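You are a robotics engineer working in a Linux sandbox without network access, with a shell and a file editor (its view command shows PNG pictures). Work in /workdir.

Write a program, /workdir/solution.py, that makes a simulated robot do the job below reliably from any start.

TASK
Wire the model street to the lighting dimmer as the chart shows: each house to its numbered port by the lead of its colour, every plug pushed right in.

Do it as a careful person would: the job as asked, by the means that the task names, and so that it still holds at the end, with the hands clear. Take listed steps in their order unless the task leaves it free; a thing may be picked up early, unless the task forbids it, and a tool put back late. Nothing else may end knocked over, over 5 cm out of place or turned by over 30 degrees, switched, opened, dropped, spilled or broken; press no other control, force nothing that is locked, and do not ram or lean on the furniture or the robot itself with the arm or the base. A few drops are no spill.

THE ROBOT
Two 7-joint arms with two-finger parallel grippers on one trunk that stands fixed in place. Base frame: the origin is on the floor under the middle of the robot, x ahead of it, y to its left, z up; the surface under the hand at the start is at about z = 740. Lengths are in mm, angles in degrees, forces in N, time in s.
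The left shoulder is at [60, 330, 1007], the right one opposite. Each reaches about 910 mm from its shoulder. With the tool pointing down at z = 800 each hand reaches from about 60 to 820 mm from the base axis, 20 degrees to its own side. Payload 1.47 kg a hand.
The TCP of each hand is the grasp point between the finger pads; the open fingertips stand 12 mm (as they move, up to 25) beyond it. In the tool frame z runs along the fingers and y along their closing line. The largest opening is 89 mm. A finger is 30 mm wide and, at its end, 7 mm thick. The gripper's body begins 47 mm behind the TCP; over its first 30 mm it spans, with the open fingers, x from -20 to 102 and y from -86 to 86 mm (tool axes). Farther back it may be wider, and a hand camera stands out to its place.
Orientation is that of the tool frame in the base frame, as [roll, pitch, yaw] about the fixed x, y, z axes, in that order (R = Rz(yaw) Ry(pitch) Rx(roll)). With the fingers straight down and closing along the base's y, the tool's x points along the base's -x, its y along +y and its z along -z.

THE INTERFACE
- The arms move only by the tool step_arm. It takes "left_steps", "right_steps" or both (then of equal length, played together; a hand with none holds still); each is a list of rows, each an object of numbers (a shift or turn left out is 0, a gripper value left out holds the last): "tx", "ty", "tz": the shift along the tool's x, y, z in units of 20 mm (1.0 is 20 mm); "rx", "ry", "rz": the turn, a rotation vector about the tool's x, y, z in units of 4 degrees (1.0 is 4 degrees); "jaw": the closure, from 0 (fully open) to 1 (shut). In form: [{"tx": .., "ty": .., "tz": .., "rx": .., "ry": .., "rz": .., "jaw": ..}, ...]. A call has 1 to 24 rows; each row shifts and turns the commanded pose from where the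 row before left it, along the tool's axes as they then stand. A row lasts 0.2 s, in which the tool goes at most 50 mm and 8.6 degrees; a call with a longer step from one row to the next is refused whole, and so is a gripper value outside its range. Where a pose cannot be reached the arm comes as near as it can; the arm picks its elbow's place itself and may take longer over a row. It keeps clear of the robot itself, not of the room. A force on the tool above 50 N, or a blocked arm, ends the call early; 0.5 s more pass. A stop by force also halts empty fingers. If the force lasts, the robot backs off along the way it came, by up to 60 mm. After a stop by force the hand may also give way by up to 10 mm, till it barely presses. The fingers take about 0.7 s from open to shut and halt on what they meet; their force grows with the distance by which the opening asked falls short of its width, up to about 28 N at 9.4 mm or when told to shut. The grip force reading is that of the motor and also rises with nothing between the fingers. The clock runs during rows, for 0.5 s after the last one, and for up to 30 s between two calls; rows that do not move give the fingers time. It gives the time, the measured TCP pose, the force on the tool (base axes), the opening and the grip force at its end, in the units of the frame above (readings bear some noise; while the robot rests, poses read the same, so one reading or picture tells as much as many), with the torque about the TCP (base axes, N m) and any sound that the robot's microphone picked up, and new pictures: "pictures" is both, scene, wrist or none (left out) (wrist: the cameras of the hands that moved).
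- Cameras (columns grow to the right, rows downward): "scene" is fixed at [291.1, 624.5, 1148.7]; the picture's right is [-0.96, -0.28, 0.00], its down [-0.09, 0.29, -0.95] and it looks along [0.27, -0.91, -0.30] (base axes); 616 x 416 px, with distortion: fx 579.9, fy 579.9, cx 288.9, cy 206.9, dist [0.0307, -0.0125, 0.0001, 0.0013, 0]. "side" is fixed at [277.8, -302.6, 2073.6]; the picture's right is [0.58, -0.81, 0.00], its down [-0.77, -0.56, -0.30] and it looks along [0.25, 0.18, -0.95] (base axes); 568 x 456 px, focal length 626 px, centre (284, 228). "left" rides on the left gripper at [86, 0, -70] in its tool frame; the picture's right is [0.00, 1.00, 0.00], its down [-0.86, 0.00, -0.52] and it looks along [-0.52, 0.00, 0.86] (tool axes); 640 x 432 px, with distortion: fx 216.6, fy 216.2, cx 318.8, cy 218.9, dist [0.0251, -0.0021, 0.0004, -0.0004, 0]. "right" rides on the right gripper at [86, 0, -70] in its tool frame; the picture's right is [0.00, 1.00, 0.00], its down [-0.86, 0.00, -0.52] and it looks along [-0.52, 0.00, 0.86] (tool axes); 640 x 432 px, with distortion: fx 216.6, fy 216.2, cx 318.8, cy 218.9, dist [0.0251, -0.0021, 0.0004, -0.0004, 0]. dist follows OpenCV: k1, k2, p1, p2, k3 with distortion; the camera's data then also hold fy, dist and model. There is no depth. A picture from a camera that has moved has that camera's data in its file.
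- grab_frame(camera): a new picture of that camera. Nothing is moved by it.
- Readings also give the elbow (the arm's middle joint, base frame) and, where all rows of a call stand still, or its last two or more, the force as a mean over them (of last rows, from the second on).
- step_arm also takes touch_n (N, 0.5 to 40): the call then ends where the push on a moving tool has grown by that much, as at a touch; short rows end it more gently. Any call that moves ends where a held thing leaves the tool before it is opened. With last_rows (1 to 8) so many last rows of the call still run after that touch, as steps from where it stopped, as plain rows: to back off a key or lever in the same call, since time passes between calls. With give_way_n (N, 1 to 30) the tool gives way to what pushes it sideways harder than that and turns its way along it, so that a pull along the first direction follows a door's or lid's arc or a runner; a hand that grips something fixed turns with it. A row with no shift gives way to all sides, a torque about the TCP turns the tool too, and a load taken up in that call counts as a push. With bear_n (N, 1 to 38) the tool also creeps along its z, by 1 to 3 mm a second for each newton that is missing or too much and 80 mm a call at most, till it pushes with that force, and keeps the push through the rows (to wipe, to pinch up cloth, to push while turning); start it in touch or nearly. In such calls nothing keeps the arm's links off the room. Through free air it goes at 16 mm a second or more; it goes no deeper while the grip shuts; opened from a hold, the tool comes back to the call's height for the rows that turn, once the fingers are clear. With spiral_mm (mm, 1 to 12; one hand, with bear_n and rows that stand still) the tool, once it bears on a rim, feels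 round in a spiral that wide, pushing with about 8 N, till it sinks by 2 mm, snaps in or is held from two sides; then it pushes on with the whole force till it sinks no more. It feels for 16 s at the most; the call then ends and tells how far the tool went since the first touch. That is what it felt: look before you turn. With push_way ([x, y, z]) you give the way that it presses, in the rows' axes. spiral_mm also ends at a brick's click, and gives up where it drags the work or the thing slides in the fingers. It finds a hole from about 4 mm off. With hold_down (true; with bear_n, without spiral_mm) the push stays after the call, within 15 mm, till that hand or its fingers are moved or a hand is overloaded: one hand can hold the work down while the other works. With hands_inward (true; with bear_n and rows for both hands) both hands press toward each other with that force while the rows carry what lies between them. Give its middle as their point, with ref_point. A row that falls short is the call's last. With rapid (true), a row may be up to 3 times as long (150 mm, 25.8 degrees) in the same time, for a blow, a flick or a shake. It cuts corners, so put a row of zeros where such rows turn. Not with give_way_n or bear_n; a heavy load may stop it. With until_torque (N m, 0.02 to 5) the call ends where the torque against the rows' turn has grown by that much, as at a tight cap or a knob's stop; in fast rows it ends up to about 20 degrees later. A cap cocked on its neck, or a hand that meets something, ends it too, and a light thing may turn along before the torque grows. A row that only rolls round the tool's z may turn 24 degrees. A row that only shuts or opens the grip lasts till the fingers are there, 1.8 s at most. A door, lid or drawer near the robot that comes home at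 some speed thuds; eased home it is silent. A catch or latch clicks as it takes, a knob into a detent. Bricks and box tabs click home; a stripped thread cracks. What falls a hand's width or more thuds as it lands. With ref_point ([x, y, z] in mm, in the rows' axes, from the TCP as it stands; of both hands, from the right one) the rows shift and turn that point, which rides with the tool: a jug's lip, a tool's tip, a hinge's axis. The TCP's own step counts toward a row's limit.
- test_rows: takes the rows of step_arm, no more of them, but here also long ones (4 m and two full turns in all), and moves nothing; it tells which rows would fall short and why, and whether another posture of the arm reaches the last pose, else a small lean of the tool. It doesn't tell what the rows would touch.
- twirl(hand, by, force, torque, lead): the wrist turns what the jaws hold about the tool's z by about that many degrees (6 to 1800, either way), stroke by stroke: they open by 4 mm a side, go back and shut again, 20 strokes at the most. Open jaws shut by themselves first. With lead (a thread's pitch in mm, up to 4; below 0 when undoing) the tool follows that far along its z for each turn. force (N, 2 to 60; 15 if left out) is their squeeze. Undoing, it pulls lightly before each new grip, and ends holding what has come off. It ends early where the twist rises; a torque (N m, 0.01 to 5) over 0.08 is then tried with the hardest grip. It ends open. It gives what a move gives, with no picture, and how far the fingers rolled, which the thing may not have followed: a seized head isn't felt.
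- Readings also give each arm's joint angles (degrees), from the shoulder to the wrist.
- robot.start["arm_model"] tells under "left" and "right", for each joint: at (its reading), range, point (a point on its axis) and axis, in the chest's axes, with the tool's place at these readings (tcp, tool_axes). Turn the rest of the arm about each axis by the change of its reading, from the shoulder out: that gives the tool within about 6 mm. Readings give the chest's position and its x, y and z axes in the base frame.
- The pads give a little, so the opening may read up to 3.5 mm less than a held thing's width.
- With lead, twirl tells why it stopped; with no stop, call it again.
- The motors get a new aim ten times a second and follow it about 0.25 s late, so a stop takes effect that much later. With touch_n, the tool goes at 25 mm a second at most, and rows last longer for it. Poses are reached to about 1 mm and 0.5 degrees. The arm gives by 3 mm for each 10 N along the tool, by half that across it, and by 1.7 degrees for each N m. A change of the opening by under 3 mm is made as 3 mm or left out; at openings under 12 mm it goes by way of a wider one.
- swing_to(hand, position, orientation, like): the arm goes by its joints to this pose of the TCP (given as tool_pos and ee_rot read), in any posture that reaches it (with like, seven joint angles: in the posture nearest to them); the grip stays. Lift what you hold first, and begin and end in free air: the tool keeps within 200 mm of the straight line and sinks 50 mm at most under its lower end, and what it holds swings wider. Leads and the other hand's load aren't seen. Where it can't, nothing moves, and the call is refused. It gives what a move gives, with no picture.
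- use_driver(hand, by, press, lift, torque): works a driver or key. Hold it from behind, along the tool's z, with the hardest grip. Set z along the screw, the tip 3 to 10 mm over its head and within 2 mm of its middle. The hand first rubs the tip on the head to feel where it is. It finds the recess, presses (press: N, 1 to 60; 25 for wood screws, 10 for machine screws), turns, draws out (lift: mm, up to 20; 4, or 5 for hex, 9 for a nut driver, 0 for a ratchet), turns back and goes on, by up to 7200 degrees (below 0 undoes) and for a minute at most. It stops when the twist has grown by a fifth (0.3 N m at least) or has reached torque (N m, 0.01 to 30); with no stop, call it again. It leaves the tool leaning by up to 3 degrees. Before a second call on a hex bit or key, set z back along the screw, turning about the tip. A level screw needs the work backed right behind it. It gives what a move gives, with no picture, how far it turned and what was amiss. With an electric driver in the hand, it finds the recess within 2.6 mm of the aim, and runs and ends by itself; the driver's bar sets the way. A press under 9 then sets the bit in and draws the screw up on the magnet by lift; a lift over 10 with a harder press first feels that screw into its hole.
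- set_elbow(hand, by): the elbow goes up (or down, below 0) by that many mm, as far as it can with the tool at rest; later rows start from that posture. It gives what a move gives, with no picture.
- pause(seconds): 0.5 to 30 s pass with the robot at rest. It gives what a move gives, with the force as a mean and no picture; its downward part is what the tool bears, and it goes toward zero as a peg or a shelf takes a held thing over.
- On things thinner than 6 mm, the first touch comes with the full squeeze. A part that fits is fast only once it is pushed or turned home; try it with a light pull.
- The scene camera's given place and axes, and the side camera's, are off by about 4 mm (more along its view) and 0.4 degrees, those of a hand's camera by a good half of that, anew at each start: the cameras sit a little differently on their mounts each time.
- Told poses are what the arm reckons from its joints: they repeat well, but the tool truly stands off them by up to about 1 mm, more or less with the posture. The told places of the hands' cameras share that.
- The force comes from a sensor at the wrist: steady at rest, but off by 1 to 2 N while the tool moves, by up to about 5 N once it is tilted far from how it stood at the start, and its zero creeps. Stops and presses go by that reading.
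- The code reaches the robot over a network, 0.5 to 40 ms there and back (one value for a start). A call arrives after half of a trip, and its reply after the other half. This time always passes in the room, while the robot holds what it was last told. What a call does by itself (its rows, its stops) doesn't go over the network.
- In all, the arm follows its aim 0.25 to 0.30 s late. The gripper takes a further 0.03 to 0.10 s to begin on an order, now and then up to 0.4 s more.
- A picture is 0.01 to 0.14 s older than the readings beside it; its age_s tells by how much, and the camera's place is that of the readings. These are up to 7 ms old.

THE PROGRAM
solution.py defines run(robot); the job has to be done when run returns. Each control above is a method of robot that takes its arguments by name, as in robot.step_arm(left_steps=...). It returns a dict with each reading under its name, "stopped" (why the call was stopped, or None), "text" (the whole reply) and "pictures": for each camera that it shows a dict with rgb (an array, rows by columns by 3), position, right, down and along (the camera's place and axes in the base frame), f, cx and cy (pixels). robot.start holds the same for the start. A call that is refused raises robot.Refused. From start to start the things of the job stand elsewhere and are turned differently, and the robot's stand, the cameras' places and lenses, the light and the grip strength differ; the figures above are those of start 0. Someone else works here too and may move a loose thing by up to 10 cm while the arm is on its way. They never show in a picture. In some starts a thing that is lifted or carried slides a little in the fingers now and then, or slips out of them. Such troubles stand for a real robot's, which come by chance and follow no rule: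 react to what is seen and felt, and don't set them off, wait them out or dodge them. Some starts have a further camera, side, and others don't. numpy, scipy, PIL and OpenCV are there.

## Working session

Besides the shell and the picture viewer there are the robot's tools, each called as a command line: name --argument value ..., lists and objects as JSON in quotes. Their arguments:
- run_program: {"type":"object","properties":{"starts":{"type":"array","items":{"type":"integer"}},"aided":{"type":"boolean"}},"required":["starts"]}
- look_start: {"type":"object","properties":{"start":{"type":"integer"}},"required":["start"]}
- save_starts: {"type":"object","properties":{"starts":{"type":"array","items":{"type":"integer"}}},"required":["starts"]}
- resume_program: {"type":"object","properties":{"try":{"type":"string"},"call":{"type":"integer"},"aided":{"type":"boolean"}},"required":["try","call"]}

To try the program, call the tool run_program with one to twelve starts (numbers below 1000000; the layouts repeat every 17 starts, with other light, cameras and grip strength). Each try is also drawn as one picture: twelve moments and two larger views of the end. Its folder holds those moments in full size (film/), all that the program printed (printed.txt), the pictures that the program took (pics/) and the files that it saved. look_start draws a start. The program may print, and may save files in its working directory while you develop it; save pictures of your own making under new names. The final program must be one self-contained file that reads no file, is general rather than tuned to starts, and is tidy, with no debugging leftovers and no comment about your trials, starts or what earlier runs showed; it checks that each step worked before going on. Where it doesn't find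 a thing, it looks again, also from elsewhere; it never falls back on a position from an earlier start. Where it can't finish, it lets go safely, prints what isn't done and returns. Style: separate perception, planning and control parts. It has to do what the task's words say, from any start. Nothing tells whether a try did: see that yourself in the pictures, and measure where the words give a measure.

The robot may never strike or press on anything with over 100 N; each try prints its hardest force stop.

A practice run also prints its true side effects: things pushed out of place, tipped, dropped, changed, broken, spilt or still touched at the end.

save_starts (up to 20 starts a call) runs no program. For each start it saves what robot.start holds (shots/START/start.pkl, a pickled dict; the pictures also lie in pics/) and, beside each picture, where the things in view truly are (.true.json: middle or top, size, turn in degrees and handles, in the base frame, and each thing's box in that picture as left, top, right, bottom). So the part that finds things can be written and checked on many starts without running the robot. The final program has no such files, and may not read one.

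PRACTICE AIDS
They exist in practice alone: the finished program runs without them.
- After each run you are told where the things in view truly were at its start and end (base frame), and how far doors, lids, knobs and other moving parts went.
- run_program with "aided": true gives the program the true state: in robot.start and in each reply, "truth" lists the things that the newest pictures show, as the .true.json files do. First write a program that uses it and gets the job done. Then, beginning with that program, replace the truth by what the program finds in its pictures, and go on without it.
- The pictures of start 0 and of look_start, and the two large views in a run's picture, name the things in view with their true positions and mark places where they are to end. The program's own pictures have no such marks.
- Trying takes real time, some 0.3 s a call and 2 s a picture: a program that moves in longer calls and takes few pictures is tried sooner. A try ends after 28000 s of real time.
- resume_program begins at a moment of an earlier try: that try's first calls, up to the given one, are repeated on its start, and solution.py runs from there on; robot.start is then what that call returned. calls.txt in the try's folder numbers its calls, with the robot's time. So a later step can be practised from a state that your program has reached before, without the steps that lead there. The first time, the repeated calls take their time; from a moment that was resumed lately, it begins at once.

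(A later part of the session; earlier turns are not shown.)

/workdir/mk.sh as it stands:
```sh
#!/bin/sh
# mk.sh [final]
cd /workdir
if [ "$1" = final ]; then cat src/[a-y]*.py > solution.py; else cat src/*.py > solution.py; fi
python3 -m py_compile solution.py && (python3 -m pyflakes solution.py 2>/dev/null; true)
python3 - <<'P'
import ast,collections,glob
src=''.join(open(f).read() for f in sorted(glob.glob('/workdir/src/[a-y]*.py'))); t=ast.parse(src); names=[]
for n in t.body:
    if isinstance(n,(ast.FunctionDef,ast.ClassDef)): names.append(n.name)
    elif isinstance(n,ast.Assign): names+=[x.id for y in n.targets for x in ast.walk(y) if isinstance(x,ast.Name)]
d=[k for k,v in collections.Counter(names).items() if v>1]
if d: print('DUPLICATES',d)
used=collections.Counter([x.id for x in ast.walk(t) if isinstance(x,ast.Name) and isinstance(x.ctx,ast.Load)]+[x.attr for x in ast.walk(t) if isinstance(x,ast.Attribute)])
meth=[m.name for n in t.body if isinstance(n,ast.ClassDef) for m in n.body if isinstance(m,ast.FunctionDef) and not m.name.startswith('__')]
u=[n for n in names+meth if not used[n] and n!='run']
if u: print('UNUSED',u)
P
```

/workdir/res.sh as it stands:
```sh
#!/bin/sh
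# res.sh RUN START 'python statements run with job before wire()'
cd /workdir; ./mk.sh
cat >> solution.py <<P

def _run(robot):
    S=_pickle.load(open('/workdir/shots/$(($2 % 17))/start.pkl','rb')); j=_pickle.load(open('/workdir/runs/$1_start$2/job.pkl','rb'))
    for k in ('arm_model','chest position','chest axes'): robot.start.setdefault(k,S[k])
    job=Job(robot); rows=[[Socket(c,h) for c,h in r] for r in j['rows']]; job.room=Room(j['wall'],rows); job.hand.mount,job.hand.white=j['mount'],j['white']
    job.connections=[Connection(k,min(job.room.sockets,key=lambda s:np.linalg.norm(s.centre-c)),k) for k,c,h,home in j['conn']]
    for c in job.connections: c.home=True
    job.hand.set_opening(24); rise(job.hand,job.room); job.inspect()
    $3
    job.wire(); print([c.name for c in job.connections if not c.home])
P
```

View /workdir/runs/018_start21/film.png

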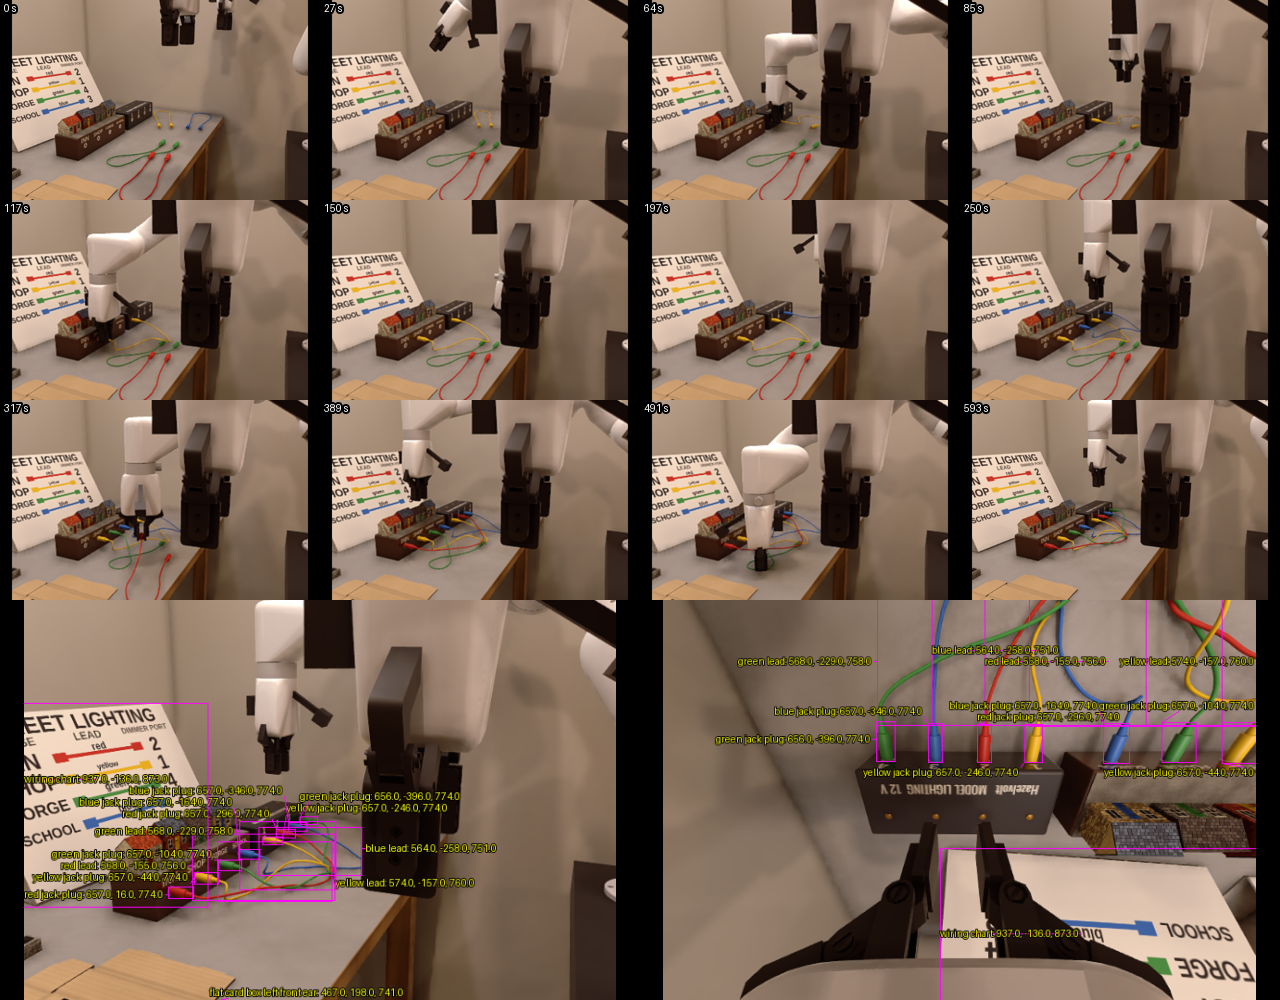

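```bash
cd /workdir && cat src/c2_room.py src/c3_grasps.py src/d1_hand.py src/d2_moves.py
```

```text
def gripper_points(opening):
    """Points on the outside of the gripper, its camera and the wrist (tool frame)."""
    half, tip = opening / 2, fingertip_depth(opening)
    knuckle = 55.5 + 0.7 * half
    finger = [(half, tip), (half + 7, tip), (half + 7, tip - 13), (half + 13.5, tip - 13), (half + 13.5, tip - 33)]
    outlines = [((-15, -5, 5, 15), finger), ((-9, 9), [finger[-1], (knuckle, -38), (knuckle, -60)]),
                ((-20, 31), [(0, -45), (52, -45)]), ((-60, 45), [(0, -75), (40, -75), (40, -112)]),
                ((64, 108), [(0, -57), (22, -57)]), ((-45, 45), [(45, -150), (45, -200)])]
    return np.array([(x, side * y, z) for xs, corners in outlines for a, b in zip(corners, corners[1:])
                     for y, z in np.linspace(a, b, 2 + int(np.hypot(*np.subtract(a, b)) / 10))
                     for x in xs for side in (-1, 1)])


class Room:
    """What the robot has to keep clear of: a wall on its right, the things around the sockets, and plugs."""

    def __init__(self, wall, rows=(), plugs=()):
        self.wall, self.rows, self.plugs = wall, rows, plugs
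        # A block is a frame and two corners in it: ahead, to the left, up.
        self.blocks = [(Socket(plug.centre, plug.heading), (BODY_BACK if plug.centre[2] <= LYING_Z else BOOT_END, -5, -6),
                        (BODY_FRONT, 5, 5)) for plug in plugs]
        for row in rows:
            right = -np.linalg.norm(row[0].centre - row[-1].centre) - 45
            self.blocks += [(row[0], (0, right, -99), (200, 45, 30)),      # the box
                            (row[0], (27, right, -99), (200, 45, 92)),     # what may stand on it
                            (row[0], (100, -999, -99), (200, 999, 330))]   # the boards behind

    def with_plugs(self, plugs):
        return Room(self.wall, self.rows, plugs)

    @property
    def sockets(self):
        return [socket for row in self.rows for socket in row]

    @property
    def inward(self):
        return unit(np.mean([socket.inward for socket in self.sockets], 0))

    @property
    def middle(self):
        return (self.sockets[0].centre + self.sockets[-1].centre) / 2

    @property
    def area(self):
        """The low and high corner of the part of the table where the leads lie."""
        front = max(socket.centre[0] for socket in self.sockets)
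        return np.array([front - 290, self.wall]), np.array([front, self.sockets[0].centre[1] + 140])

    def standoff(self, points):
        """How far points lie in front of the faces."""
        return np.min([(row[0].centre - points) @ row[0].inward for row in self.rows], 0)

    def clearance(self, tcp, tool, opening):
        """The gripper's distance from the nearest obstacle, for many places at once."""
        points = tcp[..., None, :] + gripper_points(opening) @ np.swapaxes(tool, -1, -2)
        nearest = points[..., 1] - self.wall
        for socket, low, high in self.blocks:
            local = (points - socket.centre) @ np.array([socket.inward, socket.left, UP]).T
            beyond = np.maximum(low - local, local - high)
            nearest = np.minimum(nearest, np.linalg.norm(np.maximum(beyond, 0), axis=-1) + np.minimum(beyond.max(-1), 0))
        return nearest.min(-1)

    def clearance_at(self, poses, opening):
        poses = np.asarray(poses)
        return self.clearance(poses[..., :3], orientation(poses), opening)


# ---- Ways for the arm -----------------------------------------------------------------

TRAVEL_Z, RISEN_Z, CARRY_Z = TABLE_Z + 205, TABLE_Z + 160, TABLE_Z + 90


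def at_height(pose, z):
    return shifted(pose, (z - pose[2]) * UP)


@dataclass
class Way:
    route: int             # which of the routes on offer
    cost: float
    turn: float            # to the route's first pose in a straight move, turning by this much,
    posture: np.ndarray    # or, if this is not None, by a swing into this posture


def plan_way(arm, room, joints, start, routes):
    """The easiest of some routes, lists of poses that begin alike, and how to get to its start."""
    first, steps = routes[0][0], 16
    short = wrap(first[3] - start[3])
    turns = np.array([short, short - np.copysign(360, short)])
    straight = np.array([np.linspace(make_pose(start[:3], first[3] - turn, *start[4:]), first, steps) for turn in turns])
    tracks, misses = arm.follow(np.tile(joints, (2, 1)), straight)
    postures = arm.postures(first)
    tracks = np.vstack([tracks, np.linspace(joints, postures, steps, axis=1)])
    tcp, tool = arm.forward(tracks[:, 2::2].reshape(-1, 7))[:2]
    clearance = room.clearance(tcp, tool, FULL_OPENING).reshape(len(tracks), -1).min(1)
    entry = 0.4 * arm.strain(tracks[:, 2:], room.wall).max(1) + lack(clearance, 15, 4)
    entry += np.concatenate([np.abs(turns) / 300 + (misses / 4) ** 2, 1.2 + np.abs(postures - joints).max(1) / 300])
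    ways = []
    for index, route in enumerate(routes):
        path = densify(route, stride=70, turn=20)
        track, misses = arm.follow(tracks[:, -1], np.tile(path, (len(tracks), 1, 1)))
        costs = entry + arm.strain(track, room.wall).max(1) + (misses / 4) ** 2
        best = costs.argmin()
        ways.append(Way(index, costs[best], turns[best % 2], postures[best - 2] if best >= 2 else None))
    return ways


# ---- Grasps ---------------------------------------------------------------------------

WORK_OPENING = 24.0

# Stations at which a lead can be pinched, and how wide it is there. The first two suit plugging in.
PINCHES = {-8: 12, -13: 12, -21: 12, 3: 12, 15: 12, 29: 3.5, -33: 7, -45: 4, -58: 4, -71: 4, -84: 4, -97: 4}


@dataclass
class Grasp:
    pose: np.ndarray
    opening: float            # on the way down
    width: float              # of what the fingers should find
    cost: float
    firm: bool = False        # good for pushing the plug home; else only for moving it to a better place
    by_touch: bool = True     # go down till the fingertips rest on something
    lifts: bool = True        # holds the plug off the table
    escape: float = 0.0       # how far to slide it along its length first, out from under other cords


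def escape_for(station, covered, firm):
    """The slide that frees a plug pinched at this station from the cords over it, and a cost."""
    ahead, behind = covered[covered > station], covered[covered < station]
    if len(ahead):
        return ahead.min() - PIN_TIP - 10, 0.5 + 2 * (ahead.min() < BODY_BACK)
    return (behind.max() + 40, 1.5) if len(behind) and not firm else (0.0, 0.0)


def side_grasps(end):
    """The lead between the fingers, which lean to keep off a face or stay high to clear cords."""
    covered, reach = end.covered_stations(), (-FINGER_HALF_WIDTH - 2, FINGER_HALF_WIDTH + 2)
    for (station, width), spare in itertools.product(PINCHES.items(), (12, 6)):
        if station < BOOT_END and station - FINGER_HALF_WIDTH < end.last_station:
            continue
        centre, heading, opening = end.point(station), end.heading(station), width + spare
        over = end.cord_length(centre, heading, reach, (0, width / 2 + 1))
        beside = end.cord_length(centre, heading, reach, (width / 2 + 1, opening / 2 + FINGER_THICKNESS + 1))
        on_body = width == 2 * BODY_RADIUS
        for lean, raised in [(lean, 0) for lean in range(-25, 26, 5) if on_body or not lean] + [(0, 4.6)] * on_body:
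            tipping = np.radians(abs(lean))
            depth = (centre[2] - TABLE_Z - raised - (width / 2 + FINGER_THICKNESS) * np.sin(tipping)) / np.cos(tipping)
            pose = backed_off(make_pose(centre, heading, 0, lean), fingertip_depth(width) - depth)
            deep = not raised and (depth > 1.2 or not on_body)
            firm = deep and station in (-8, -13) and over + beside < 4
            escape, cost = escape_for(station, covered, firm)
            cost += over / 1.5 + (2.5 + beside / 20 if raised else beside / 1.5)
            cost += abs(station + 8) / 30 + 0.3 * (spare < 12) + (lean / 15) ** 2
            if abs(lean) <= 10 or spare < 12:
                yield Grasp(pose, opening, width, cost, firm, not raised, deep, escape)


def end_grasps(end):
    """The body pinched lengthwise from above, which gets at a plug that lies right along a face."""
    plug, middle = end.plug, (BODY_BACK + BODY_FRONT) / 2
    clutter = end.cord_length(plug.point(middle), plug.heading, (-25, 25), (0, 8)) / 3
    for side, askew, pitch, overlap in itertools.product((-90, 90), (0, -8, 8), (0, 12), (9, 5, 2)):
        pose = make_pose(plug.point(middle) + 3.3 * UP, wrap(plug.heading + side + askew), pitch)
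        pose = shifted(pose, orientation(pose) @ [FINGER_HALF_WIDTH - overlap, 0, -fingertip_depth(26)])
        yield Grasp(pose, 33, BODY_FRONT - BODY_BACK, 3 + clutter + (9 - overlap) / 3 + abs(askew) / 5 + pitch / 24, lifts=False)


def plug_grasps(end):
    return [*side_grasps(end), *end_grasps(end)]


def cord_grasps(view, colour, area, anchors):
    """Pinches of a lead anywhere on its cord, best far from where it is plugged in."""
    z = TABLE_Z + fingertip_depth(2 * CORD_RADIUS)
    return [Grasp(at_height(make_pose(point, heading), z), 20, 2 * CORD_RADIUS,
                  cost + sum(lack(np.linalg.norm(point - anchor.centre), 280, 60) for anchor in anchors))
            for point, heading, cost in cord_stretches(view, colour, area)]


def choose_grasp(grasps, room, tried, heading=None):
    """The best grasp (near a heading) that has room and is unlike those tried in vain; or None."""
    grasps = [grasp for grasp in grasps if heading is None or abs(wrap(grasp.pose[3] - heading)) < 35]
    for grasp in grasps:
        alike = [other for other in tried if np.abs(wrap(other.pose - grasp.pose)).max() < 9 and other.width == grasp.width]
        grasp.cost += 6 * (not grasp.firm) + 3 * len(alike)
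    best = None
    for grasp in sorted(grasps, key=lambda grasp: grasp.cost):
        if best is not None and grasp.cost >= best.cost:
            break
        clearance = room.clearance_at([backed_off(grasp.pose, d) for d in (0, 12, 25, 40, 70)], grasp.opening).min()
        grasp.cost += lack(clearance, 9, 4)
        if grasp.escape and room.clearance_at(escaped(grasp.pose, grasp), grasp.width) < 4:
            grasp.escape, grasp.cost = 0.0, grasp.cost + 3
        if clearance > 2.5 and (best is None or grasp.cost < best.cost):
            best = grasp
    return best


def escaped(pose, grasp):
    return shifted(pose, grasp.escape * direction(grasp.pose[3]))


def viewpoint_above(grasp, room):
    """A pose that has the camera as low and as nearly straight over a grasp as there is room for."""
    tips, heading = backed_off(grasp.pose, -fingertip_depth(grasp.width))[:3], grasp.pose[3]
    offers = np.array(list(itertools.product((66, 44, 22, 0, -30), (70, 95, 125, 155))))
    poses = [make_pose(tips + ahead * direction(heading) + (up + 25) * UP, heading) for ahead, up in offers]
    return poses[np.argmin(lack(room.clearance_at(poses, WORK_OPENING), 14, 3) + offers @ [-1 / 30, 1 / 60])]


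def shift_to_free_spot(end, plug, room, anchor, dragged=False, trailing=False):
    """The shift that brings a plug clear of cords, faces and other plugs, within reach of its anchor.

    A dragged plug should meet nothing on the way, and one that trails on its cord cannot be pushed.
    """
    shifts = table_grid((-132, -132), (133, 133), 0, 6).reshape(-1, 3)
    spots, (low, high) = plug.centre * [1, 1, 0] + LYING_Z * UP + shifts, room.area

    def clutter(centres, along, across):
        patch = strip(0, plug.heading, np.arange(*along, 2.0), np.arange(-across, across + 1, 2.0)).reshape(-1, 3)
        return end.view.sample(end.clutter, centres[:, None] + patch, outside=0.1).sum(1)

    def crowding(centres, wanted):
        cost = 0
        for other in room.plugs:
            gaps = np.linalg.norm((centres[:, None] - other.point([-15, 0, 12, 25]))[..., :2], axis=2).min(1)
            cost = cost + lack(gaps, wanted + 0.6 * (other.centre[2] - LYING_Z), 6)
        return cost

    distance, standoff = np.linalg.norm(shifts, axis=1), room.standoff(spots)
    cost = distance / 40 + lack(distance, 15, 8) + crowding(spots, 36)
    cost += clutter(spots, (-30, 28), 20) / 5 + clutter(spots, (-38, 36), 28) / 40
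    cost += lack(standoff, 70, 25) + lack(standoff, 36, 3) + lack(-standoff, -200, 10)
    cost += lack(spots[:, 1], low[1] + 150, 15) + lack(-spots[:, 1], 110 - high[1], 15)
    if anchor is not None:
        cost += lack(-np.linalg.norm(spots - anchor, axis=1), -330, 15)
    if dragged:
        way = [spots - part * shifts for part in (0.2, 0.4, 0.6, 0.8)]
        cost += distance / 60 + sum(clutter(centres, (-24, 24), 10) / 15 + crowding(centres, 20) for centres in way)
    if trailing:
        cost += lack(-shifts @ plug.axis, -10, 10)
    return shifts[cost.argmin()]


# ---- Carrying and plugging in ---------------------------------------------------------

# A hold is where the plug's middle lies in the tool frame, as x and z.
USUAL_HOLD = np.array([-8.0, 19.5])
SHOULDER_HOLD = np.array([BODY_BACK - FINGER_HALF_WIDTH, 18.0])
PIN_LENGTH = PIN_TIP - BODY_FRONT


def pin_in_tool(hold):
    return np.array([hold[0] - PIN_TIP, 0, hold[1]])


def plugging_pose(socket, hold, lean, depth):
    """The pose that puts the held plug straight before a socket, its tip so deep in it."""
    pose = make_pose(socket.centre + depth * socket.inward, socket.heading, 0, lean)
    return shifted(pose, -orientation(pose) @ pin_in_tool(hold))


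def lifting_poses(grasp_pose, room):
    """Up from a grasp, to upright at the height for carrying and clear of the faces."""
    lifted = backed_off(grasp_pose, 40)
    away = max(0, 65 - room.standoff(lifted[:3])) * room.inward
    return [lifted, at_height(make_pose(lifted[:3] - away, lifted[3]), CARRY_Z)]


def rising_poses(pose, room):
    """Up from the work with empty fingers, without turning."""
    lifted, clear = lifting_poses(pose, room)
    return [lifted, make_pose([*clear[:2], RISEN_Z], *pose[3:])]


def staging_pose(socket, lean, heading):
    """Where a carried plug arrives before its socket; heading tells which way round it turned."""
    pose = at_height(plugging_pose(socket, USUAL_HOLD, lean, -70), CARRY_Z - 12)
    pose[3] = heading + wrap(pose[3] - heading)
    return pose


def route_to_grasp(grasp, room):
    viewpoint = viewpoint_above(grasp, room)
    return [at_height(viewpoint, TRAVEL_Z), viewpoint, grasp.pose, lifting_poses(grasp.pose, room)[1]]


def plugging_options(grasp, socket, room):
    """Each way of bringing a grasped plug to a socket: its lean, its turn, its route and a cost.

    Plugs that still lie close under the socket would be harder to get at afterwards.
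    """
    in_the_way = sum(lack(np.linalg.norm((plug.centre - socket.centre + 20 * socket.inward)[:2]), 110, 45)
                     for plug in room.plugs if plug.centre[2] <= LYING_Z)
    short, first_part = wrap(socket.heading - grasp.pose[3]), route_to_grasp(grasp, room)
    for lean, turn in itertools.product((0, 10, -10, -20), (short, short - np.copysign(360, short))):
        stage = staging_pose(socket, lean, grasp.pose[3] + turn)
        home = make_pose(plugging_pose(socket, USUAL_HOLD, lean, PIN_LENGTH + 10)[:3], *stage[3:])
        cost = in_the_way + np.linalg.norm((stage - grasp.pose)[:3]) / 200 + (turn / 180) ** 2 + abs(lean) / 15
        yield lean, turn, first_part + [stage, home, *rising_poses(home, room)], cost


# ======================================================================================
# Control
# ======================================================================================

def make_row(shift, turn=(0, 0, 0)):
    """A row for step_arm from a shift and a rotation vector in the tool frame."""
    return dict(zip(("tx", "ty", "tz", "rx", "ry", "rz"), map(float, [*np.divide(shift, 20), *np.divide(turn, 4)])))


class Hand:
    """One arm with its gripper and camera."""

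    def __init__(self, robot, side):
        self.robot, self.side, self.state = robot, side, robot.start
        self.arm = Arm(robot.start, side)
        self.mount, self.white = CAMERA_MOUNT, np.ones(3)
        self.heard = ""

    def reading(self, name):
        return np.array(self.state[f"{self.side}_{name}"], float)

    @property
    def axes(self):
        return Rotation.from_euler("xyz", self.reading("ee_rot"), degrees=True).as_matrix()

    @property
    def pose(self):
        return pose_from_axes(self.reading("tool_pos"), self.axes)

    @property
    def joints(self):
        return self.reading("joint angles")

    @property
    def opening(self):
        return float(self.reading("opening"))

    def run_rows(self, rows, **options):
        """Play the rows; tells whether they were stopped early."""
        for first in range(0, len(rows), 24):
            self.state = self.robot.step_arm(**{f"{self.side}_steps": rows[first:first + 24]}, **options)
            self.heard += str(self.state.get("heard", ""))
            if self.state["stopped"]:
                return True
        return False

    def move(self, *waypoints, stride=45.0, opening=None, settle=1, **options):
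        """Go straight through the poses; tells whether the move was stopped early."""
        start = self.pose
        start[3] = waypoints[0][3] + wrap(start[3] - waypoints[0][3])
        poses = densify([start, *waypoints], stride)
        axes = orientation(poses[:-1])
        shifts = np.einsum("nij,ni->nj", axes, np.diff(poses[:, :3], axis=0))
        turns = Rotation.from_matrix(axes.transpose(0, 2, 1) @ orientation(poses[1:])).as_rotvec(degrees=True)
        rows = [make_row(shift, turn) for shift, turn in zip(shifts, turns)]
        if opening is not None:
            rows[0]["jaw"] = 1 - opening / FULL_OPENING
        return self.run_rows(rows + [{}] * settle, **options)

    def set_opening(self, opening):
        self.run_rows([{"jaw": 1 - opening / FULL_OPENING}])

    def swing(self, pose, joints):
        angles = Rotation.from_matrix(orientation(pose)).as_euler("xyz", degrees=True)
        self.state = self.robot.swing_to(hand=self.side, position=pose[:3].tolist(),
                                         orientation=angles.tolist(), like=joints.tolist())

    def picture(self):
        """A new picture, with the TCP, the tool's axes and the opening at which it is taken."""
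        image = self.robot.grab_frame(camera=self.side)["pictures"][self.side]
        return image, self.reading("tool_pos"), self.axes, self.opening

    def view(self, picture):
        return View(*picture, self.mount, self.white)

    def look(self):
        return self.view(self.picture())


def take_way(hand, way, pose):
    if way.posture is not None:
        hand.swing(pose, way.posture)
        stopped = hand.state["stopped"]
    else:
        start = hand.pose
        start[3] = pose[3] - way.turn
        stopped = hand.move(*np.linspace(start, pose, 4)[1:])
    if stopped or np.linalg.norm((hand.pose - pose)[:3]) > 15:
        raise Trouble("the arm did not get to where it should")


def travel(hand, room, *route, later=()):
    """Go through free air along a route of poses, in a posture that suits all of it and the later poses."""
    take_way(hand, plan_way(hand.arm, room, hand.joints, hand.pose, [[*route, *later]])[0], route[0])
    if len(route) > 1 and hand.move(*route[1:]):
        raise Trouble("the arm met something on its way")


def rise(hand, room):
    """Draw back along the fingers and go up to the height for travelling, minding any pull on them."""
    if hand.pose[2] > RISEN_Z - 5:
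        return
    lifted, top = rising_poses(hand.pose, room)
    stopped = hand.move(*([lifted] if hand.pose[2] < CARRY_Z else []), top, stride=20, touch_n=6, settle=0)
    for twist in (0, 120, -120, 240, -240):
        if not stopped:
            return
        slack = at_height(top, max(hand.pose[2] - 50, CARRY_Z - 20))  # a cord hangs on a finger: unwind it
        hand.move(slack, slack + [0, 0, 0, twist, 0, 0], touch_n=10, opening=WORK_OPENING)
        stopped = hand.move(at_height(hand.pose, RISEN_Z), stride=20, touch_n=6, settle=0)
    if stopped:
        raise Stuck("a cord is caught on the fingers")


def grip(hand, grasp):
    """From above a grasp, feel down to it and shut the fingers. Tells whether they got all the way down."""
    above = backed_off(grasp.pose, (hand.pose - grasp.pose)[2] / -orientation(grasp.pose)[2, 2])
    if hand.move(above, backed_off(grasp.pose, 40), backed_off(grasp.pose, 16), stride=25, opening=grasp.opening):
        raise Trouble("the fingers met something above the plug")
    hand.move(backed_off(grasp.pose, -3 * grasp.by_touch), stride=2, touch_n=3)
    shortfall = (grasp.pose - hand.pose)[:3] @ hand.axes[:, 2]
    if shortfall > (6 if grasp.by_touch and grasp.width > 2 * CORD_RADIUS else 3):
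        raise Trouble("the fingers landed on something")
    sinking = (grasp.opening - grasp.width) / 2 * np.tan(np.radians(abs(grasp.pose[5])))  # the lower tip rises as it shuts
    hand.run_rows([{"tz": sinking / 20}, {"jaw": 1.0}, {}])
    if hand.opening > grasp.width + 3:
        raise Trouble("the fingers hold more than they should")
    return shortfall < 2.5


def holds_plug(hand):
    """Whether the fingers are shut on a plug's body and nothing else."""
    return abs(hand.opening - 2 * BODY_RADIUS + 0.5) < 1.8


def carry(hand, *waypoints):
    """Move a held plug, stopping as soon as its cord pulls."""
    stopped = hand.move(*waypoints, stride=20, touch_n=8)
    if stopped:
        hand.run_rows([{}] * 3)
    if not holds_plug(hand):
        raise Trouble("the plug has slipped from the fingers")
    if stopped:
        raise Trouble("the cord has caught on something")


def slide(hand, grasp, shift):
    """Move what the fingers pinch a short way: out from under other cords first, then over them if it may lift."""
    start = escaped(shifted(hand.pose, 1.3 * UP), grasp)
    hop = 16 * grasp.lifts * UP
    hand.move(start, shifted(start, hop), shifted(start, hop + shift), shifted(start, shift + hop / 4), stride=8, touch_n=8)


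def draw_out(hand, room):
    """Lift a pinched cord high, so that its loose end comes out from wherever it is, and lay it on the open table."""
    top = at_height(hand.pose, RISEN_Z - 10)
    hand.move(top, shifted(top, min(0, room.standoff(top[:3]) - 200) * room.inward), stride=20, touch_n=6)
    hand.move(at_height(hand.pose, TABLE_Z + 50), stride=20, touch_n=10)


def lay_down(hand, shift):
    """Lower the held plug to the table, this far from where it is, and stop as it touches."""
    down = at_height(make_pose(hand.pose[:3] + shift, hand.pose[3]), TABLE_Z + fingertip_depth(hand.opening) - 3)
    if not hand.move(at_height(down, max(hand.pose[2], down[2] + 25)), at_height(down, down[2] + 18), stride=20, touch_n=10):
        hand.move(down, stride=2.5, touch_n=3)


class Plugging:
    """One plug being pushed into one socket, by feel. Begin it with the hand touching nothing."""

    def __init__(self, hand, socket, hold, lean):
        self.hand, self.socket, self.hold, self.lean = hand, socket, hold, lean
        self.rest_force = hand.reading("wrist_force")
        self.veer = 0.35 * UP  # shift across for each mm pushed that makes up for the way the arm bends
        hand.heard = ""

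    def pose(self, depth):
        return plugging_pose(self.socket, self.hold, self.lean, depth)

    @property
    def tip(self):
        return self.hand.pose[:3] + self.hand.axes @ pin_in_tool(self.hold)

    @property
    def depth(self):
        return (self.tip - self.socket.centre) @ self.socket.inward

    @property
    def force(self):
        return self.hand.reading("wrist_force") - self.rest_force

    @property
    def push(self):
        return -self.force @ self.socket.inward

    @property
    def snapped(self):
        return "snap" in self.hand.heard

    def find_hole(self):
        """Bring the pin into the socket's mouth, feeling round for it if it meets the rim."""
        self.hand.move(self.pose(-6), self.pose(10), stride=3, touch_n=5)
        for reach in (3, 6):
            if self.depth < 4:
                way = (self.socket.inward @ self.hand.axes).tolist()
                self.hand.run_rows([{}] * 3, bear_n=8, spiral_mm=reach, push_way=way)
        if self.depth < 4:
            raise Trouble("the pin did not find the hole")

    def step(self, wanted_push):
        """One step toward a push, giving way to side forces and keeping the plug straight."""
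        hand, socket = self.hand, self.socket
        advance = np.clip(0.4 * (wanted_push - self.push), -6, 2.5)
        giving = np.clip(0.15 * self.force @ socket.left, -1, 1) * socket.left + np.clip(0.2 * self.force[2], -1.5, 1.5) * UP
        self.veer = np.clip(self.veer + 0.06 * max(advance, 0) * giving, -0.6, 0.6)
        shift = advance * (socket.inward + self.veer) + giving
        turn = 0.7 * Rotation.from_matrix(hand.axes.T @ orientation(self.pose(0))).as_rotvec(degrees=True)
        hand.run_rows([make_row(shift @ hand.axes, np.clip(turn, -2, 2))], ref_point=pin_in_tool(self.hold).tolist())

    def press(self, most):
        """Push till the plug snaps home, slides in the fingers or takes the most force; then ease off.

        Tells whether it is home.
        """
        for _ in range(12):
            if self.snapped or self.push > most or self.depth > PIN_LENGTH + 2.5:
                break
            self.step(most + 4)
        bottomed = self.hold is SHOULDER_HOLD and self.push > 25 and abs(self.depth - PIN_LENGTH) < 2.7
        if self.snapped:
            self.step(most)
        for _ in range(6):
            if self.push > 3:
                self.step(0)
        return self.snapped or bottomed

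    def press_on_shoulder(self):
        """Push a plug that is part way in by the back of its body, where it cannot slide."""
        self.hand.set_opening(20)
        self.hold = SHOULDER_HOLD
        if self.hand.move(self.pose(3), stride=5, touch_n=6):
            return False
        self.hand.set_opening(2 * BOOT_RADII[1] + 1.5)
        self.hand.move(self.pose(PIN_LENGTH + 4), stride=2, touch_n=5)
        return self.press(38)
```

```bash
cd /workdir && cat tr.sh; cat src/z_debug.py | head -60; ./tr.sh 018 21 "." 170 | tail -90 | head -75
```

```text
#!/bin/sh
# tr.sh run start pattern
grep -E "$3" /workdir/runs/$1_start$2/trace.txt | sed -E "s/, /,/g; s/ q \[[^]]*\]//; s/\['stops so far[^]]*\]//; s/it sank and bears again[^[]*/SANK /; s/^ +//" | cut -c1-${4:-150}


# ---------------------------------------------------------------- development only
import pickle as _pickle, time as _time, traceback as _tb, sys as _sys, builtins as _b
_LOG = []; _OUT = open('trace.txt', 'w'); _JOB = []
def _say(*a):
    _b.print(*a, file=_OUT); _OUT.flush()
def print(*a):
    _say('>>', *a); _b.print(*a)
def _r(v):
    if isinstance(v, np.ndarray): return v.round(1).tolist()
    if isinstance(v, (float, np.floating)): return round(float(v), 2)
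    if isinstance(v, Plug): return f'{v.colour}{_r(v.centre)} h{v.heading:.0f} q{v.quality:.2f}'
    if isinstance(v, Grasp): return f'G{_r(v.pose)} o{v.opening} w{v.width:.0f} {"touch" if v.by_touch else "high"} {"firm" if v.firm else "loose"} e{v.escape:.0f} c{v.cost:.1f}'
    if isinstance(v, LeadEnd): return _r(v.plug)
    if isinstance(v, Choice): return _r([v.end, v.grasp])
    if isinstance(v, Connection): return f'{v.colour}->{_r(v.socket.centre)}'
    if isinstance(v, Socket): return _r(v.centre)
    if isinstance(v, (list, tuple)): return '[' + ', '.join(str(_r(x)) for x in v if not isinstance(x, View)) + ']'
    return v
def _tell(owner, name, args=False):
    f = owner[name] if isinstance(owner, dict) else getattr(owner, name, None)
    if f is None: return
    def g(*a, **k):
        out = f(*a, **k); _say('#', name, _r(out), *([_r(a[1:])] if args else [])); return out
    owner.__setitem__(name, g) if isinstance(owner, dict) else setattr(owner, name, g)
for _n in ('choose_plug', 'approach', 'free_spot'): _tell(Job, _n)
for _n in ('press', 'press_on_shoulder'): _tell(Plugging, _n)
for _n in ('fit_seated', 'grip', 'draw_out'): _tell(globals(), _n)
_fh = Plugging.find_hole
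def staged(s):
    if 'truth' in s.hand.robot.start: s.hand.picture()
    return _fh(s)
Plugging.find_hole = staged
_init = Job.__init__
def _init2(s, r): _init(s, r); _JOB.append(s)
Job.__init__ = _init2
class _Spy:
    def __init__(s, robot):
        s._r = robot; s.start = robot.start; s.Refused = robot.Refused; s.last = robot.start
    def __getattr__(s, name):
        f = getattr(s._r, name)
        def call(**k):
            g = f(**k)
            fr = _sys._getframe(1); who = []
            while fr and len(who) < 2:
                if fr.f_code.co_name not in ('run_rows', 'move', 'picture', 'look', 'g', 'swing', 'look_from', 'take_way', 'set_opening'): who.append(fr.f_code.co_name)
                fr = fr.f_back
            if name == 'grab_frame':
                c = k['camera']; d = dict(g['pictures'][c]); L = s.last
                d.update(cam=c, tag=who[0], truth=g.get('truth'), t=L['time_s'], tcp=np.array(L['right_tool_pos']),
                         tool=Rotation.from_euler('xyz', L['right_ee_rot'], degrees=True).as_matrix(), opening=L['right_opening'])
                _LOG.append(d); _say(f'   pic {len(_LOG)-1} {who[0]}')
            elif 'time_s' in g:
                s.last = g
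                p = pose_from_axes(g['right_tool_pos'], Rotation.from_euler('xyz', g['right_ee_rot'], degrees=True).as_matrix())
                ex = [l[:90] for l in g['text'].split('\n') if not l.startswith(('time_s', 'left', 'right', 'chest', 'stopped', 'truth', 'stops so far')) and l.strip()]
                if 'out of reach' in g['text']: ex.append('OUT OF REACH')
                st = (g['stopped'] or ''); st = 'TOUCH' if 'as was asked' in st else st[st.find(':') + 1:][:60]
                _say('  ', 'SWING' if name == 'swing_to' else '.', who[0], g['time_s'], _r(p), 'F', np.round(g['right_wrist_force']).astype(int).tolist(), 'g', g['right_grasp_force'], 'op', g['right_opening'],
pic 11 survey
# choose_plug None
. travel 454.1 [491.5,-191.1,949.5,-0.0,-0.0,0.1] F [0,0,0] g 0.1 op 23.6  
pic 12 survey
# choose_plug None
. travel 456.9 [540.6,-60.1,949.1,-0.2,-0.0,-0.4] F [0,0,0] g 0.2 op 23.6  
pic 13 survey
# choose_plug None
SWING travel 464.1 [540.9,-301.3,949.9,0.2,-0.2,0.1] F [0,0,0] g 0.1 op 23.6  
pic 14 survey
# choose_plug None
SWING travel 466.1 [601.2,-190.4,949.9,-0.1,0.2,-0.2] F [0,0,0] g 0.0 op 23.6  
pic 15 survey
# choose_plug None
SWING travel 474.1 [681.2,-74.7,907.4,0.1,0.1,-0.2] F [0,0,0] g 0.0 op 23.6  
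pic 16 inspect
# fit_seated [red[658.1,14.9,772.5] h0 q0.84,-0.32]
# fit_seated [yellow[657.7,-44.8,772.5] h0 q0.83,0.24]
# fit_seated [green[657.1,-103.7,772.5] h0 q0.92,0.99]
# fit_seated [blue[657.7,-164.4,772.5] h0 q0.87,0.56]
SWING travel 476.6 [680.7,-322.0,908.2,0.3,-0.1,-0.0] F [0,0,0] g 0.0 op 23.6  
pic 17 inspect
# fit_seated [red[657.9,-296.9,773.2] h0 q0.96,-0.12]
# fit_seated [yellow[658.1,-247.2,773.2] h0 q0.82,-0.38]
# fit_seated [green[675.9,-396.5,773.2] h0 q0.15,-17.9]
# fit_seated [blue[657.3,-346.5,773.2] h0 q1.01,0.56]
. travel 478.8 [491.3,-190.1,949.4,-0.1,0.1,0.0] F [0,0,0] g 0.0 op 23.6  
pic 18 survey
. travel 483.9 [481.7,5.0,944.9,-150.1,-0.0,0.0] F [0,0,1] g 0.0 op 23.6  
. travel 485.3 [480.6,5.1,835.3,-150.0,-0.0,0.0] F [0,0,0] g 0.1 op 23.6  
pic 19 free_lead
. grip 487.3 [536.9,39.2,780.2,-150.0,-0.0,0.0] F [0,0,0] g 0.1 op 19.6  
. grip 489.9 [538.1,39.1,765.2,-150.0,-0.0,0.0] F [0,0,1] g 0.2 op 19.6 TOUCH 
. grip 491.3 [538.1,39.0,765.2,-150.0,-0.0,0.0] F [0,0,0] g 27.5 op 2.4  
# grip True
. draw_out 497.0 [540.7,36.5,885.3,-150.2,-0.0,0.3] F [1,-1,0] g 28.0 op 2.4 TOUCH 
. draw_out 501.6 [540.0,36.3,788.7,-150.2,0.1,0.4] F [0,0,1] g 28.2 op 2.0  
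# draw_out None
. set_right 502.6 [540.1,36.4,788.8,-150.2,0.1,0.3] F [0,0,1] g 0.1 op 24.0  
. rise 507.6 [539.8,36.0,900.0,-150.2,-0.0,0.4] F [0,0,0] g 0.1 op 24.0  
SWING travel 511.9 [541.1,-190.8,950.2,0.0,0.1,0.2] F [0,0,0] g 0.1 op 24.0  
pic 20 survey
# choose_plug [green[525.0,-119.9,746.0] h-78 q0.65,G[531.2,-148.2,764.5,-77.6,0.0,0.0] o9.5 w4 touch loose e49 c10.4]
SWING go_to_plug 515.3 [545.4,-212.6,945.0,-77.5,-0.1,-0.3] F [0,0,0] g 0.1 op 24.0  
. go_to_plug 516.9 [545.5,-212.6,835.1,-77.4,0.3,0.3] F [0,0,0] g 0.2 op 24.0  
pic 21 look_closely
# approach [green[525.2,-120.5,746.0] h-77 q0.85,G[531.9,-148.8,764.5,-76.7,0.0,0.0] o15.5 w4 touch loose e47 c8.9,[green->[669.0,-396.8,773.2],-20,77.68]]
. grip 519.1 [532.2,-148.9,780.9,-76.9,-0.3,0.2] F [0,0,1] g 0.1 op 15.2  
. grip 521.7 [533.1,-148.0,765.2,-76.9,-0.1,-0.3] F [0,0,0] g 0.0 op 15.2 TOUCH 
. grip 523.3 [532.0,-148.4,765.3,-76.9,-0.2,-0.3] F [0,0,0] g 24.6 op 3.2  
# grip True
# free_spot [30,6,0]
. slide 528.9 [573.1,-187.4,770.1,-76.9,-0.1,-0.3] F [0,0,0] g 24.7 op 3.2  
. handle 529.9 [573.1,-187.5,770.1,-76.9,-0.1,-0.3] F [0,0,0] g 0.1 op 18.0  
. rise 535.6 [572.7,-188.0,900.8,-76.9,-0.1,-0.3] F [0,0,0] g 0.0 op 18.0  
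. travel 538.9 [541.0,-190.6,949.8,0.2,0.3,-0.2] F [0,0,0] g 0.0 op 18.0  
pic 22 survey
# choose_plug [green[565.3,-159.7,746.0] h-73 q0.85,G[562.9,-152.0,764.9,-73.0,0.0,0.0] o24 w12 touch firm e0 c0.0]
. go_to_plug 543.2 [582.6,-215.2,944.6,-73.3,-0.0,-0.4] F [0,0,0] g 0.0 op 18.0  
. go_to_plug 544.8 [582.4,-214.5,835.0,-72.7,-0.1,0.1] F [0,0,0] g 0.1 op 18.0  
pic 23 look_closely
# approach [green[565.0,-158.8,746.0] h-74 q0.85,G[562.9,-151.1,764.9,-74.2,0.0,0.0] o24 w12 touch firm e0 c0.0,[green->[669.0,-396.8,773.2],-20,73.13]]
. grip 546.9 [562.7,-150.6,781.2,-74.2,-0.2,0.2] F [0,0,0] g 0.1 op 24.0  
. grip 549.6 [563.4,-151.5,765.2,-74.2,-0.1,0.1] F [0,0,1] g 0.6 op 24.0 TOUCH 
. grip 550.9 [563.4,-151.5,765.3,-74.2,-0.2,0.1] F [0,0,0] g 27.4 op 12.4  
# grip True
. carry 554.5 [563.4,-152.2,830.3,-74.2,-0.2,0.2] F [0,0,0] g 27.6 op 12.4  
. carry 567.2 [616.4,-390.0,791.5,-0.1,-0.0,-20.0] F [0,1,0] g 27.8 op 12.4  
pic 24 staged
. find_hole 569.8 [636.3,-389.7,790.6,0.4,-0.0,-20.0] F [0,0,0] g 27.8 op 12.4 TOUCH 
. find_hole 580.0 [648.7,-389.9,792.5,0.5,-1.5,-19.0] F [-1,1,1] g 28.1 op 12.4  SANK ['the right tool went since the first touch: [4.8,-0.4,0.7]','heard: snap']
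. step 580.8 [648.5,-389.6,792.1,0.4,-0.8,-19.7] F [-6,1,2] g 28.1 op 12.4  
. step 581.6 [648.3,-389.4,791.7,0.3,-0.0,-20.0] F [0,1,0] g 28.1 op 12.4  
# press True
. handle 582.6 [648.3,-389.4,791.7,0.3,-0.0,-20.0] F [0,0,1] g 0.0 op 23.6  
```

```bash
cd /workdir && ./res.sh 017 21 'job.loose=[Plug("green",np.array([510,-158.7,746.]),-88.5)]' && tail -3 solution.py
```

```text
    job.hand.set_opening(24); rise(job.hand,job.room); job.inspect()
    job.loose=[Plug("green",np.array([510,-158.7,746.]),-88.5)]
    job.wire(); print([c.name for c in job.connections if not c.home])
```

resume_program --try "017_start21" --call 184 --aided true

```text
start 21: the program ran to its end; ended at 607 s after 89 calls; force stops 0; side effects: none; picture: runs/019_start21/film.png
truly, at the start (base frame, mm): red lead middle [462.0, 62.0, 742.0]; red jack plug middle [500.0, -61.0, 746.0], turned -173.0 degrees; red jack plug middle [455.0, -67.0, 746.0], turned -173.0 degrees; yellow lead middle [622.0, -421.0, 742.0]; yellow jack plug middle [544.0, -318.0, 746.0], turned 27.0 degrees; yellow jack plug middle [584.0, -298.0, 746.0], turned 27.0 degrees; green lead middle [535.0, -48.0, 742.0]; green jack plug middle [510.0, -158.0, 746.0], turned -178.0 degrees; green jack plug middle [465.0, -159.0, 746.0], turned -178.0 degrees; blue lead middle [477.0, -463.0, 742.0]; blue jack plug middle [440.0, -341.0, 746.0], turned 8.0 degrees; blue jack plug middle [485.0, -334.0, 746.0], turned 8.0 degrees; flat card box left front ear middle [467.0, 198.0, 741.0], turned to -0.0 degrees (shut 90.0, open 0.0); flat card box inner wall middle [573.0, 144.0, 741.0], turned to 0.0 degrees (shut 90.0, open 0.0); flat card box wall top middle [573.0, 171.0, 741.0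], turned to -0.0 degrees (shut 90.0, open 0.0); flat card box front wall middle [573.0, 199.0, 741.0], turned to -0.0 degrees (shut 90.0, open 0.0)
truly, at the end (base frame, mm): red lead middle [560.0, -136.0, 761.0]; red jack plug middle [657.0, 16.0, 774.0], turned -90.0 degrees; red jack plug middle [657.0, -296.0, 774.0], turned -90.0 degrees; yellow lead middle [573.0, -155.0, 752.0]; yellow jack plug middle [657.0, -44.0, 774.0], turned -90.0 degrees; yellow jack plug middle [657.0, -246.0, 774.0], turned -90.0 degrees; green lead middle [581.0, -244.0, 761.0]; green jack plug middle [656.0, -396.0, 774.0], turned -90.0 degrees; green jack plug middle [657.0, -104.0, 774.0], turned -90.0 degrees; blue lead middle [566.0, -257.0, 755.0]; blue jack plug middle [657.0, -164.0, 774.0], turned -90.0 degrees; blue jack plug middle [657.0, -346.0, 774.0], turned -90.0 degrees; wiring chart middle [937.0, -136.0, 873.0], turned -95.0 degrees; flat card box left side middle [467.0, 300.0, 741.0], turned to -0.0 degrees (shut 90.0, open 0.0); flat card box left back ear middle [467.0, 401.0, 741.0], turned to -0.0 degrees (shut 90.0, open 0.0); flat card box left front ear middle [467.0, 198.0, 741.0], turned to 0.0 degrees (shut 90.0, open 0.0)
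truly, parts that move: flat card box left front ear turns from 90 (shut) to 0 (open) degrees: -0 at the start, -0 to -0 on the way, 0 at the end; flat card box inner wall turns from 90 (shut) to 0 (open) degrees: 0 at the start, 0 to 0 on the way, 0 at the end; flat card box wall top turns from 90 (shut) to 0 (open) degrees: -0 at the start, -0 to -0 on the way, 0 at the end; flat card box front wall turns from 90 (shut) to 0 (open) degrees: -0 at the start, -0 to -0 on the way, -0 at the end; flat card box left side turns from 90 (shut) to 0 (open) degrees: -0 at the start, -0 to -0 on the way, -0 at the end; flat card box left back ear turns from 90 (shut) to 0 (open) degrees: -0 at the start, -0 to -0 on the way, -0 at the end; flat card box left lid wing turns from 90 (shut) to 0 (open) degrees: 0 at the start, 0 to 0 on the way, 0 at the end
[]
```

```bash
cd /workdir && python3 sm.py 019 21 | cut -c1-220; ./tr.sh 019 21 "^#|>>|slide|draw_out" 190 | grep -v fit_seated; cat sm.py
```

```text
019_start21 607.3 | g:L26 short [-48,6] touch:slide touch:rise touch:rise touch:rise touch:rise | g:L26 [66 | g:L7 e-45 [-54,36] touch:slide touch:rise touch:rise touch:rise touch:rise | g:L4 e-11 [24,6] | g spiral >-397
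   gaps -0.4 -0.1 1.4 0.7 -0.2 -0.5 2.6 0.7 (2)
# choose_plug [green[510.0,-158.7,746.0] h-88 q0.00,G[515.9,-156.5,774.1,-178.5,0.0,0.0] o33 w26 touch loose e0 c32.7]
# approach [green[510.1,-157.5,746.0] h-88 q0.58,G[516.0,-155.3,774.1,-177.8,0.0,0.0] o33 w26 touch loose e0 c35.3,[green->[669.0,-396.8,773.2],0,-181.39]]
# grip False
# free_spot [-48,6,0]
. slide 410.8 [511.4,-162.2,780.7,-178.6,-1.0,0.3] F [4,-3,1] g 27.7 op 2.8 TOUCH 
# choose_plug [green[510.2,-164.7,746.0] h-98 q0.61,G[508.1,-179.6,769.5,-98.1,0.0,0.0] o18 w12 high loose e29 c19.2]
# approach [green[510.0,-163.3,746.0] h-98 q0.81,G[516.2,-162.1,774.1,172.4,0.0,0.0] o33 w26 touch loose e0 c21.3,[green->[669.0,-396.8,773.2],10,-172.41]]
# grip True
# free_spot [66,0,0]
. slide 463.0 [584.0,-161.7,775.0,172.5,-0.1,0.1] F [0,0,0] g 28.1 op 2.4  
# choose_plug [green[550.4,-151.1,746.0] h-78 q0.70,G[543.7,-118.8,764.7,-80.5,0.0,0.0] o19 w7 touch loose e-46 c7.3]
# approach [green[550.1,-150.2,746.0] h-78 q0.82,G[543.6,-117.9,764.7,-80.8,0.0,0.0] o19 w7 touch loose e-45 c7.3,[green->[669.0,-396.8,773.2],-20,80.64]]
# grip True
# free_spot [-54,36,0]
. slide 493.7 [518.2,-58.0,785.7,-81.5,0.1,1.0] F [4,0,0] g 26.9 op 7.2 TOUCH 
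# choose_plug [green[524.6,-102.7,746.0] h-86 q0.91,G[548.6,-12.7,764.5,-129.6,0.0,0.0] o10 w4 touch loose e-15 c9.8]
# approach [green[524.4,-101.6,746.0] h-87 q0.85,G[539.7,-21.5,764.5,-124.6,0.0,0.0] o16 w4 touch loose e-11 c9.1,[green->[669.0,-396.8,773.2],-20,129.66]]
# grip True
# free_spot [24,6,0]
. slide 539.6 [569.8,-6.6,770.3,-124.4,-0.3,-0.2] F [0,0,0] g 27.8 op 2.4  
# choose_plug [green[532.1,-82.4,746.0] h-106 q1.03,G[534.3,-74.7,764.9,-105.9,0.0,0.0] o18 w12 touch firm e0 c0.4]
# approach [green[531.0,-82.7,746.0] h-106 q0.87,G[533.2,-75.0,764.9,-106.0,0.0,0.0] o18 w12 touch firm e0 c0.3,[green->[669.0,-396.8,773.2],-20,106.04]]
# grip True
# press True
>> []
# compact per-run summary
import sys,re,glob
for d in sorted(glob.glob(f'/workdir/runs/{sys.argv[1]}_start{sys.argv[2] if len(sys.argv)>2 else "*"}')):
    out=[]; gaps=[]; mx=0; t=0
    for l in open(d+'/trace.txt'):
        m=re.match(r'# approach \[(\w)\w+\[.*?q([\d.]+), G\[([^]]*)\] o(\d+) w(\d+) (\w+) (\w+) e(-?\d+) c([\d.]+), \[\w+->\[[\d.]+, ([-\d.]+).*?\], (-?\d+), ([-\d.]+)\]',l)
        if m:
            lean=float(m[3].split(',')[5]); out.append(f'| {m[1]}'+('' if m[7]=='firm' else f':L{m[5]}'+('hi' if m[6]=='high' else ''))+(f' l{lean:.0f}' if abs(lean)>10 else '')+(f' e{m[8]}' if m[8] not in('0','-0') else '')+(f' t{float(m[12]):.0f}' if abs(float(m[12]))>180 and m[7]=='firm' else '')); y=float(m[10])
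        elif l.startswith('# grip False'): out.append('short')
        elif l.startswith('# free_spot'): out.append(re.sub(r' |, 0\]','',l[12:].strip().replace(', 0]',']')))
        elif l.startswith('# press '): out.append(f'>{y:.0f}' if 'True' in l else 'NOSNAP')
        elif l.startswith('# press_on'): out.append('SH:'+l.split()[2])
        elif l.startswith('>>'): out.append('!'+l[3:].strip().replace('Trying again: ',''))
        elif l.startswith('# fit_seated'): m=re.search(r'q([-\d.]+), ([-\d.]+)',l); gaps.append(f'{float(m[2]):.1f}'+(f'(q{m[1]})' if float(m[1])<0.8 else ''))
        elif 'Error' in l: out.append(l.strip())
        elif l.startswith('   .') or l.startswith('   SWING'):
            w=l.split()[1]
            if 'spiral' in l or 'SANK' in l or 'sank' in l: out.append('spiral')
            if 'passed its limit' in l: out.append('FORCE:'+w)
            if 'OUT OF REACH' in l: out.append('REACH:'+w)
            if 'leant' in l or 'blocked' in l: out.append('LEAN:'+w)
            if 'left the tool' in l: out.append('left:'+w)
            if 'TOUCH' in l and w in('rise','slide','carry'): out.append('touch:'+w)
            for h in re.findall(r"heard: ?([^']*)'",l):
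                if 'snap' not in h: out.append('heard:'+h[:20])
            t=l.split()[2]
    print(d.split('/')[-1],t,' '.join(out),'\n   gaps',' '.join(gaps[-8:]),f'({len(gaps)//8})')
```

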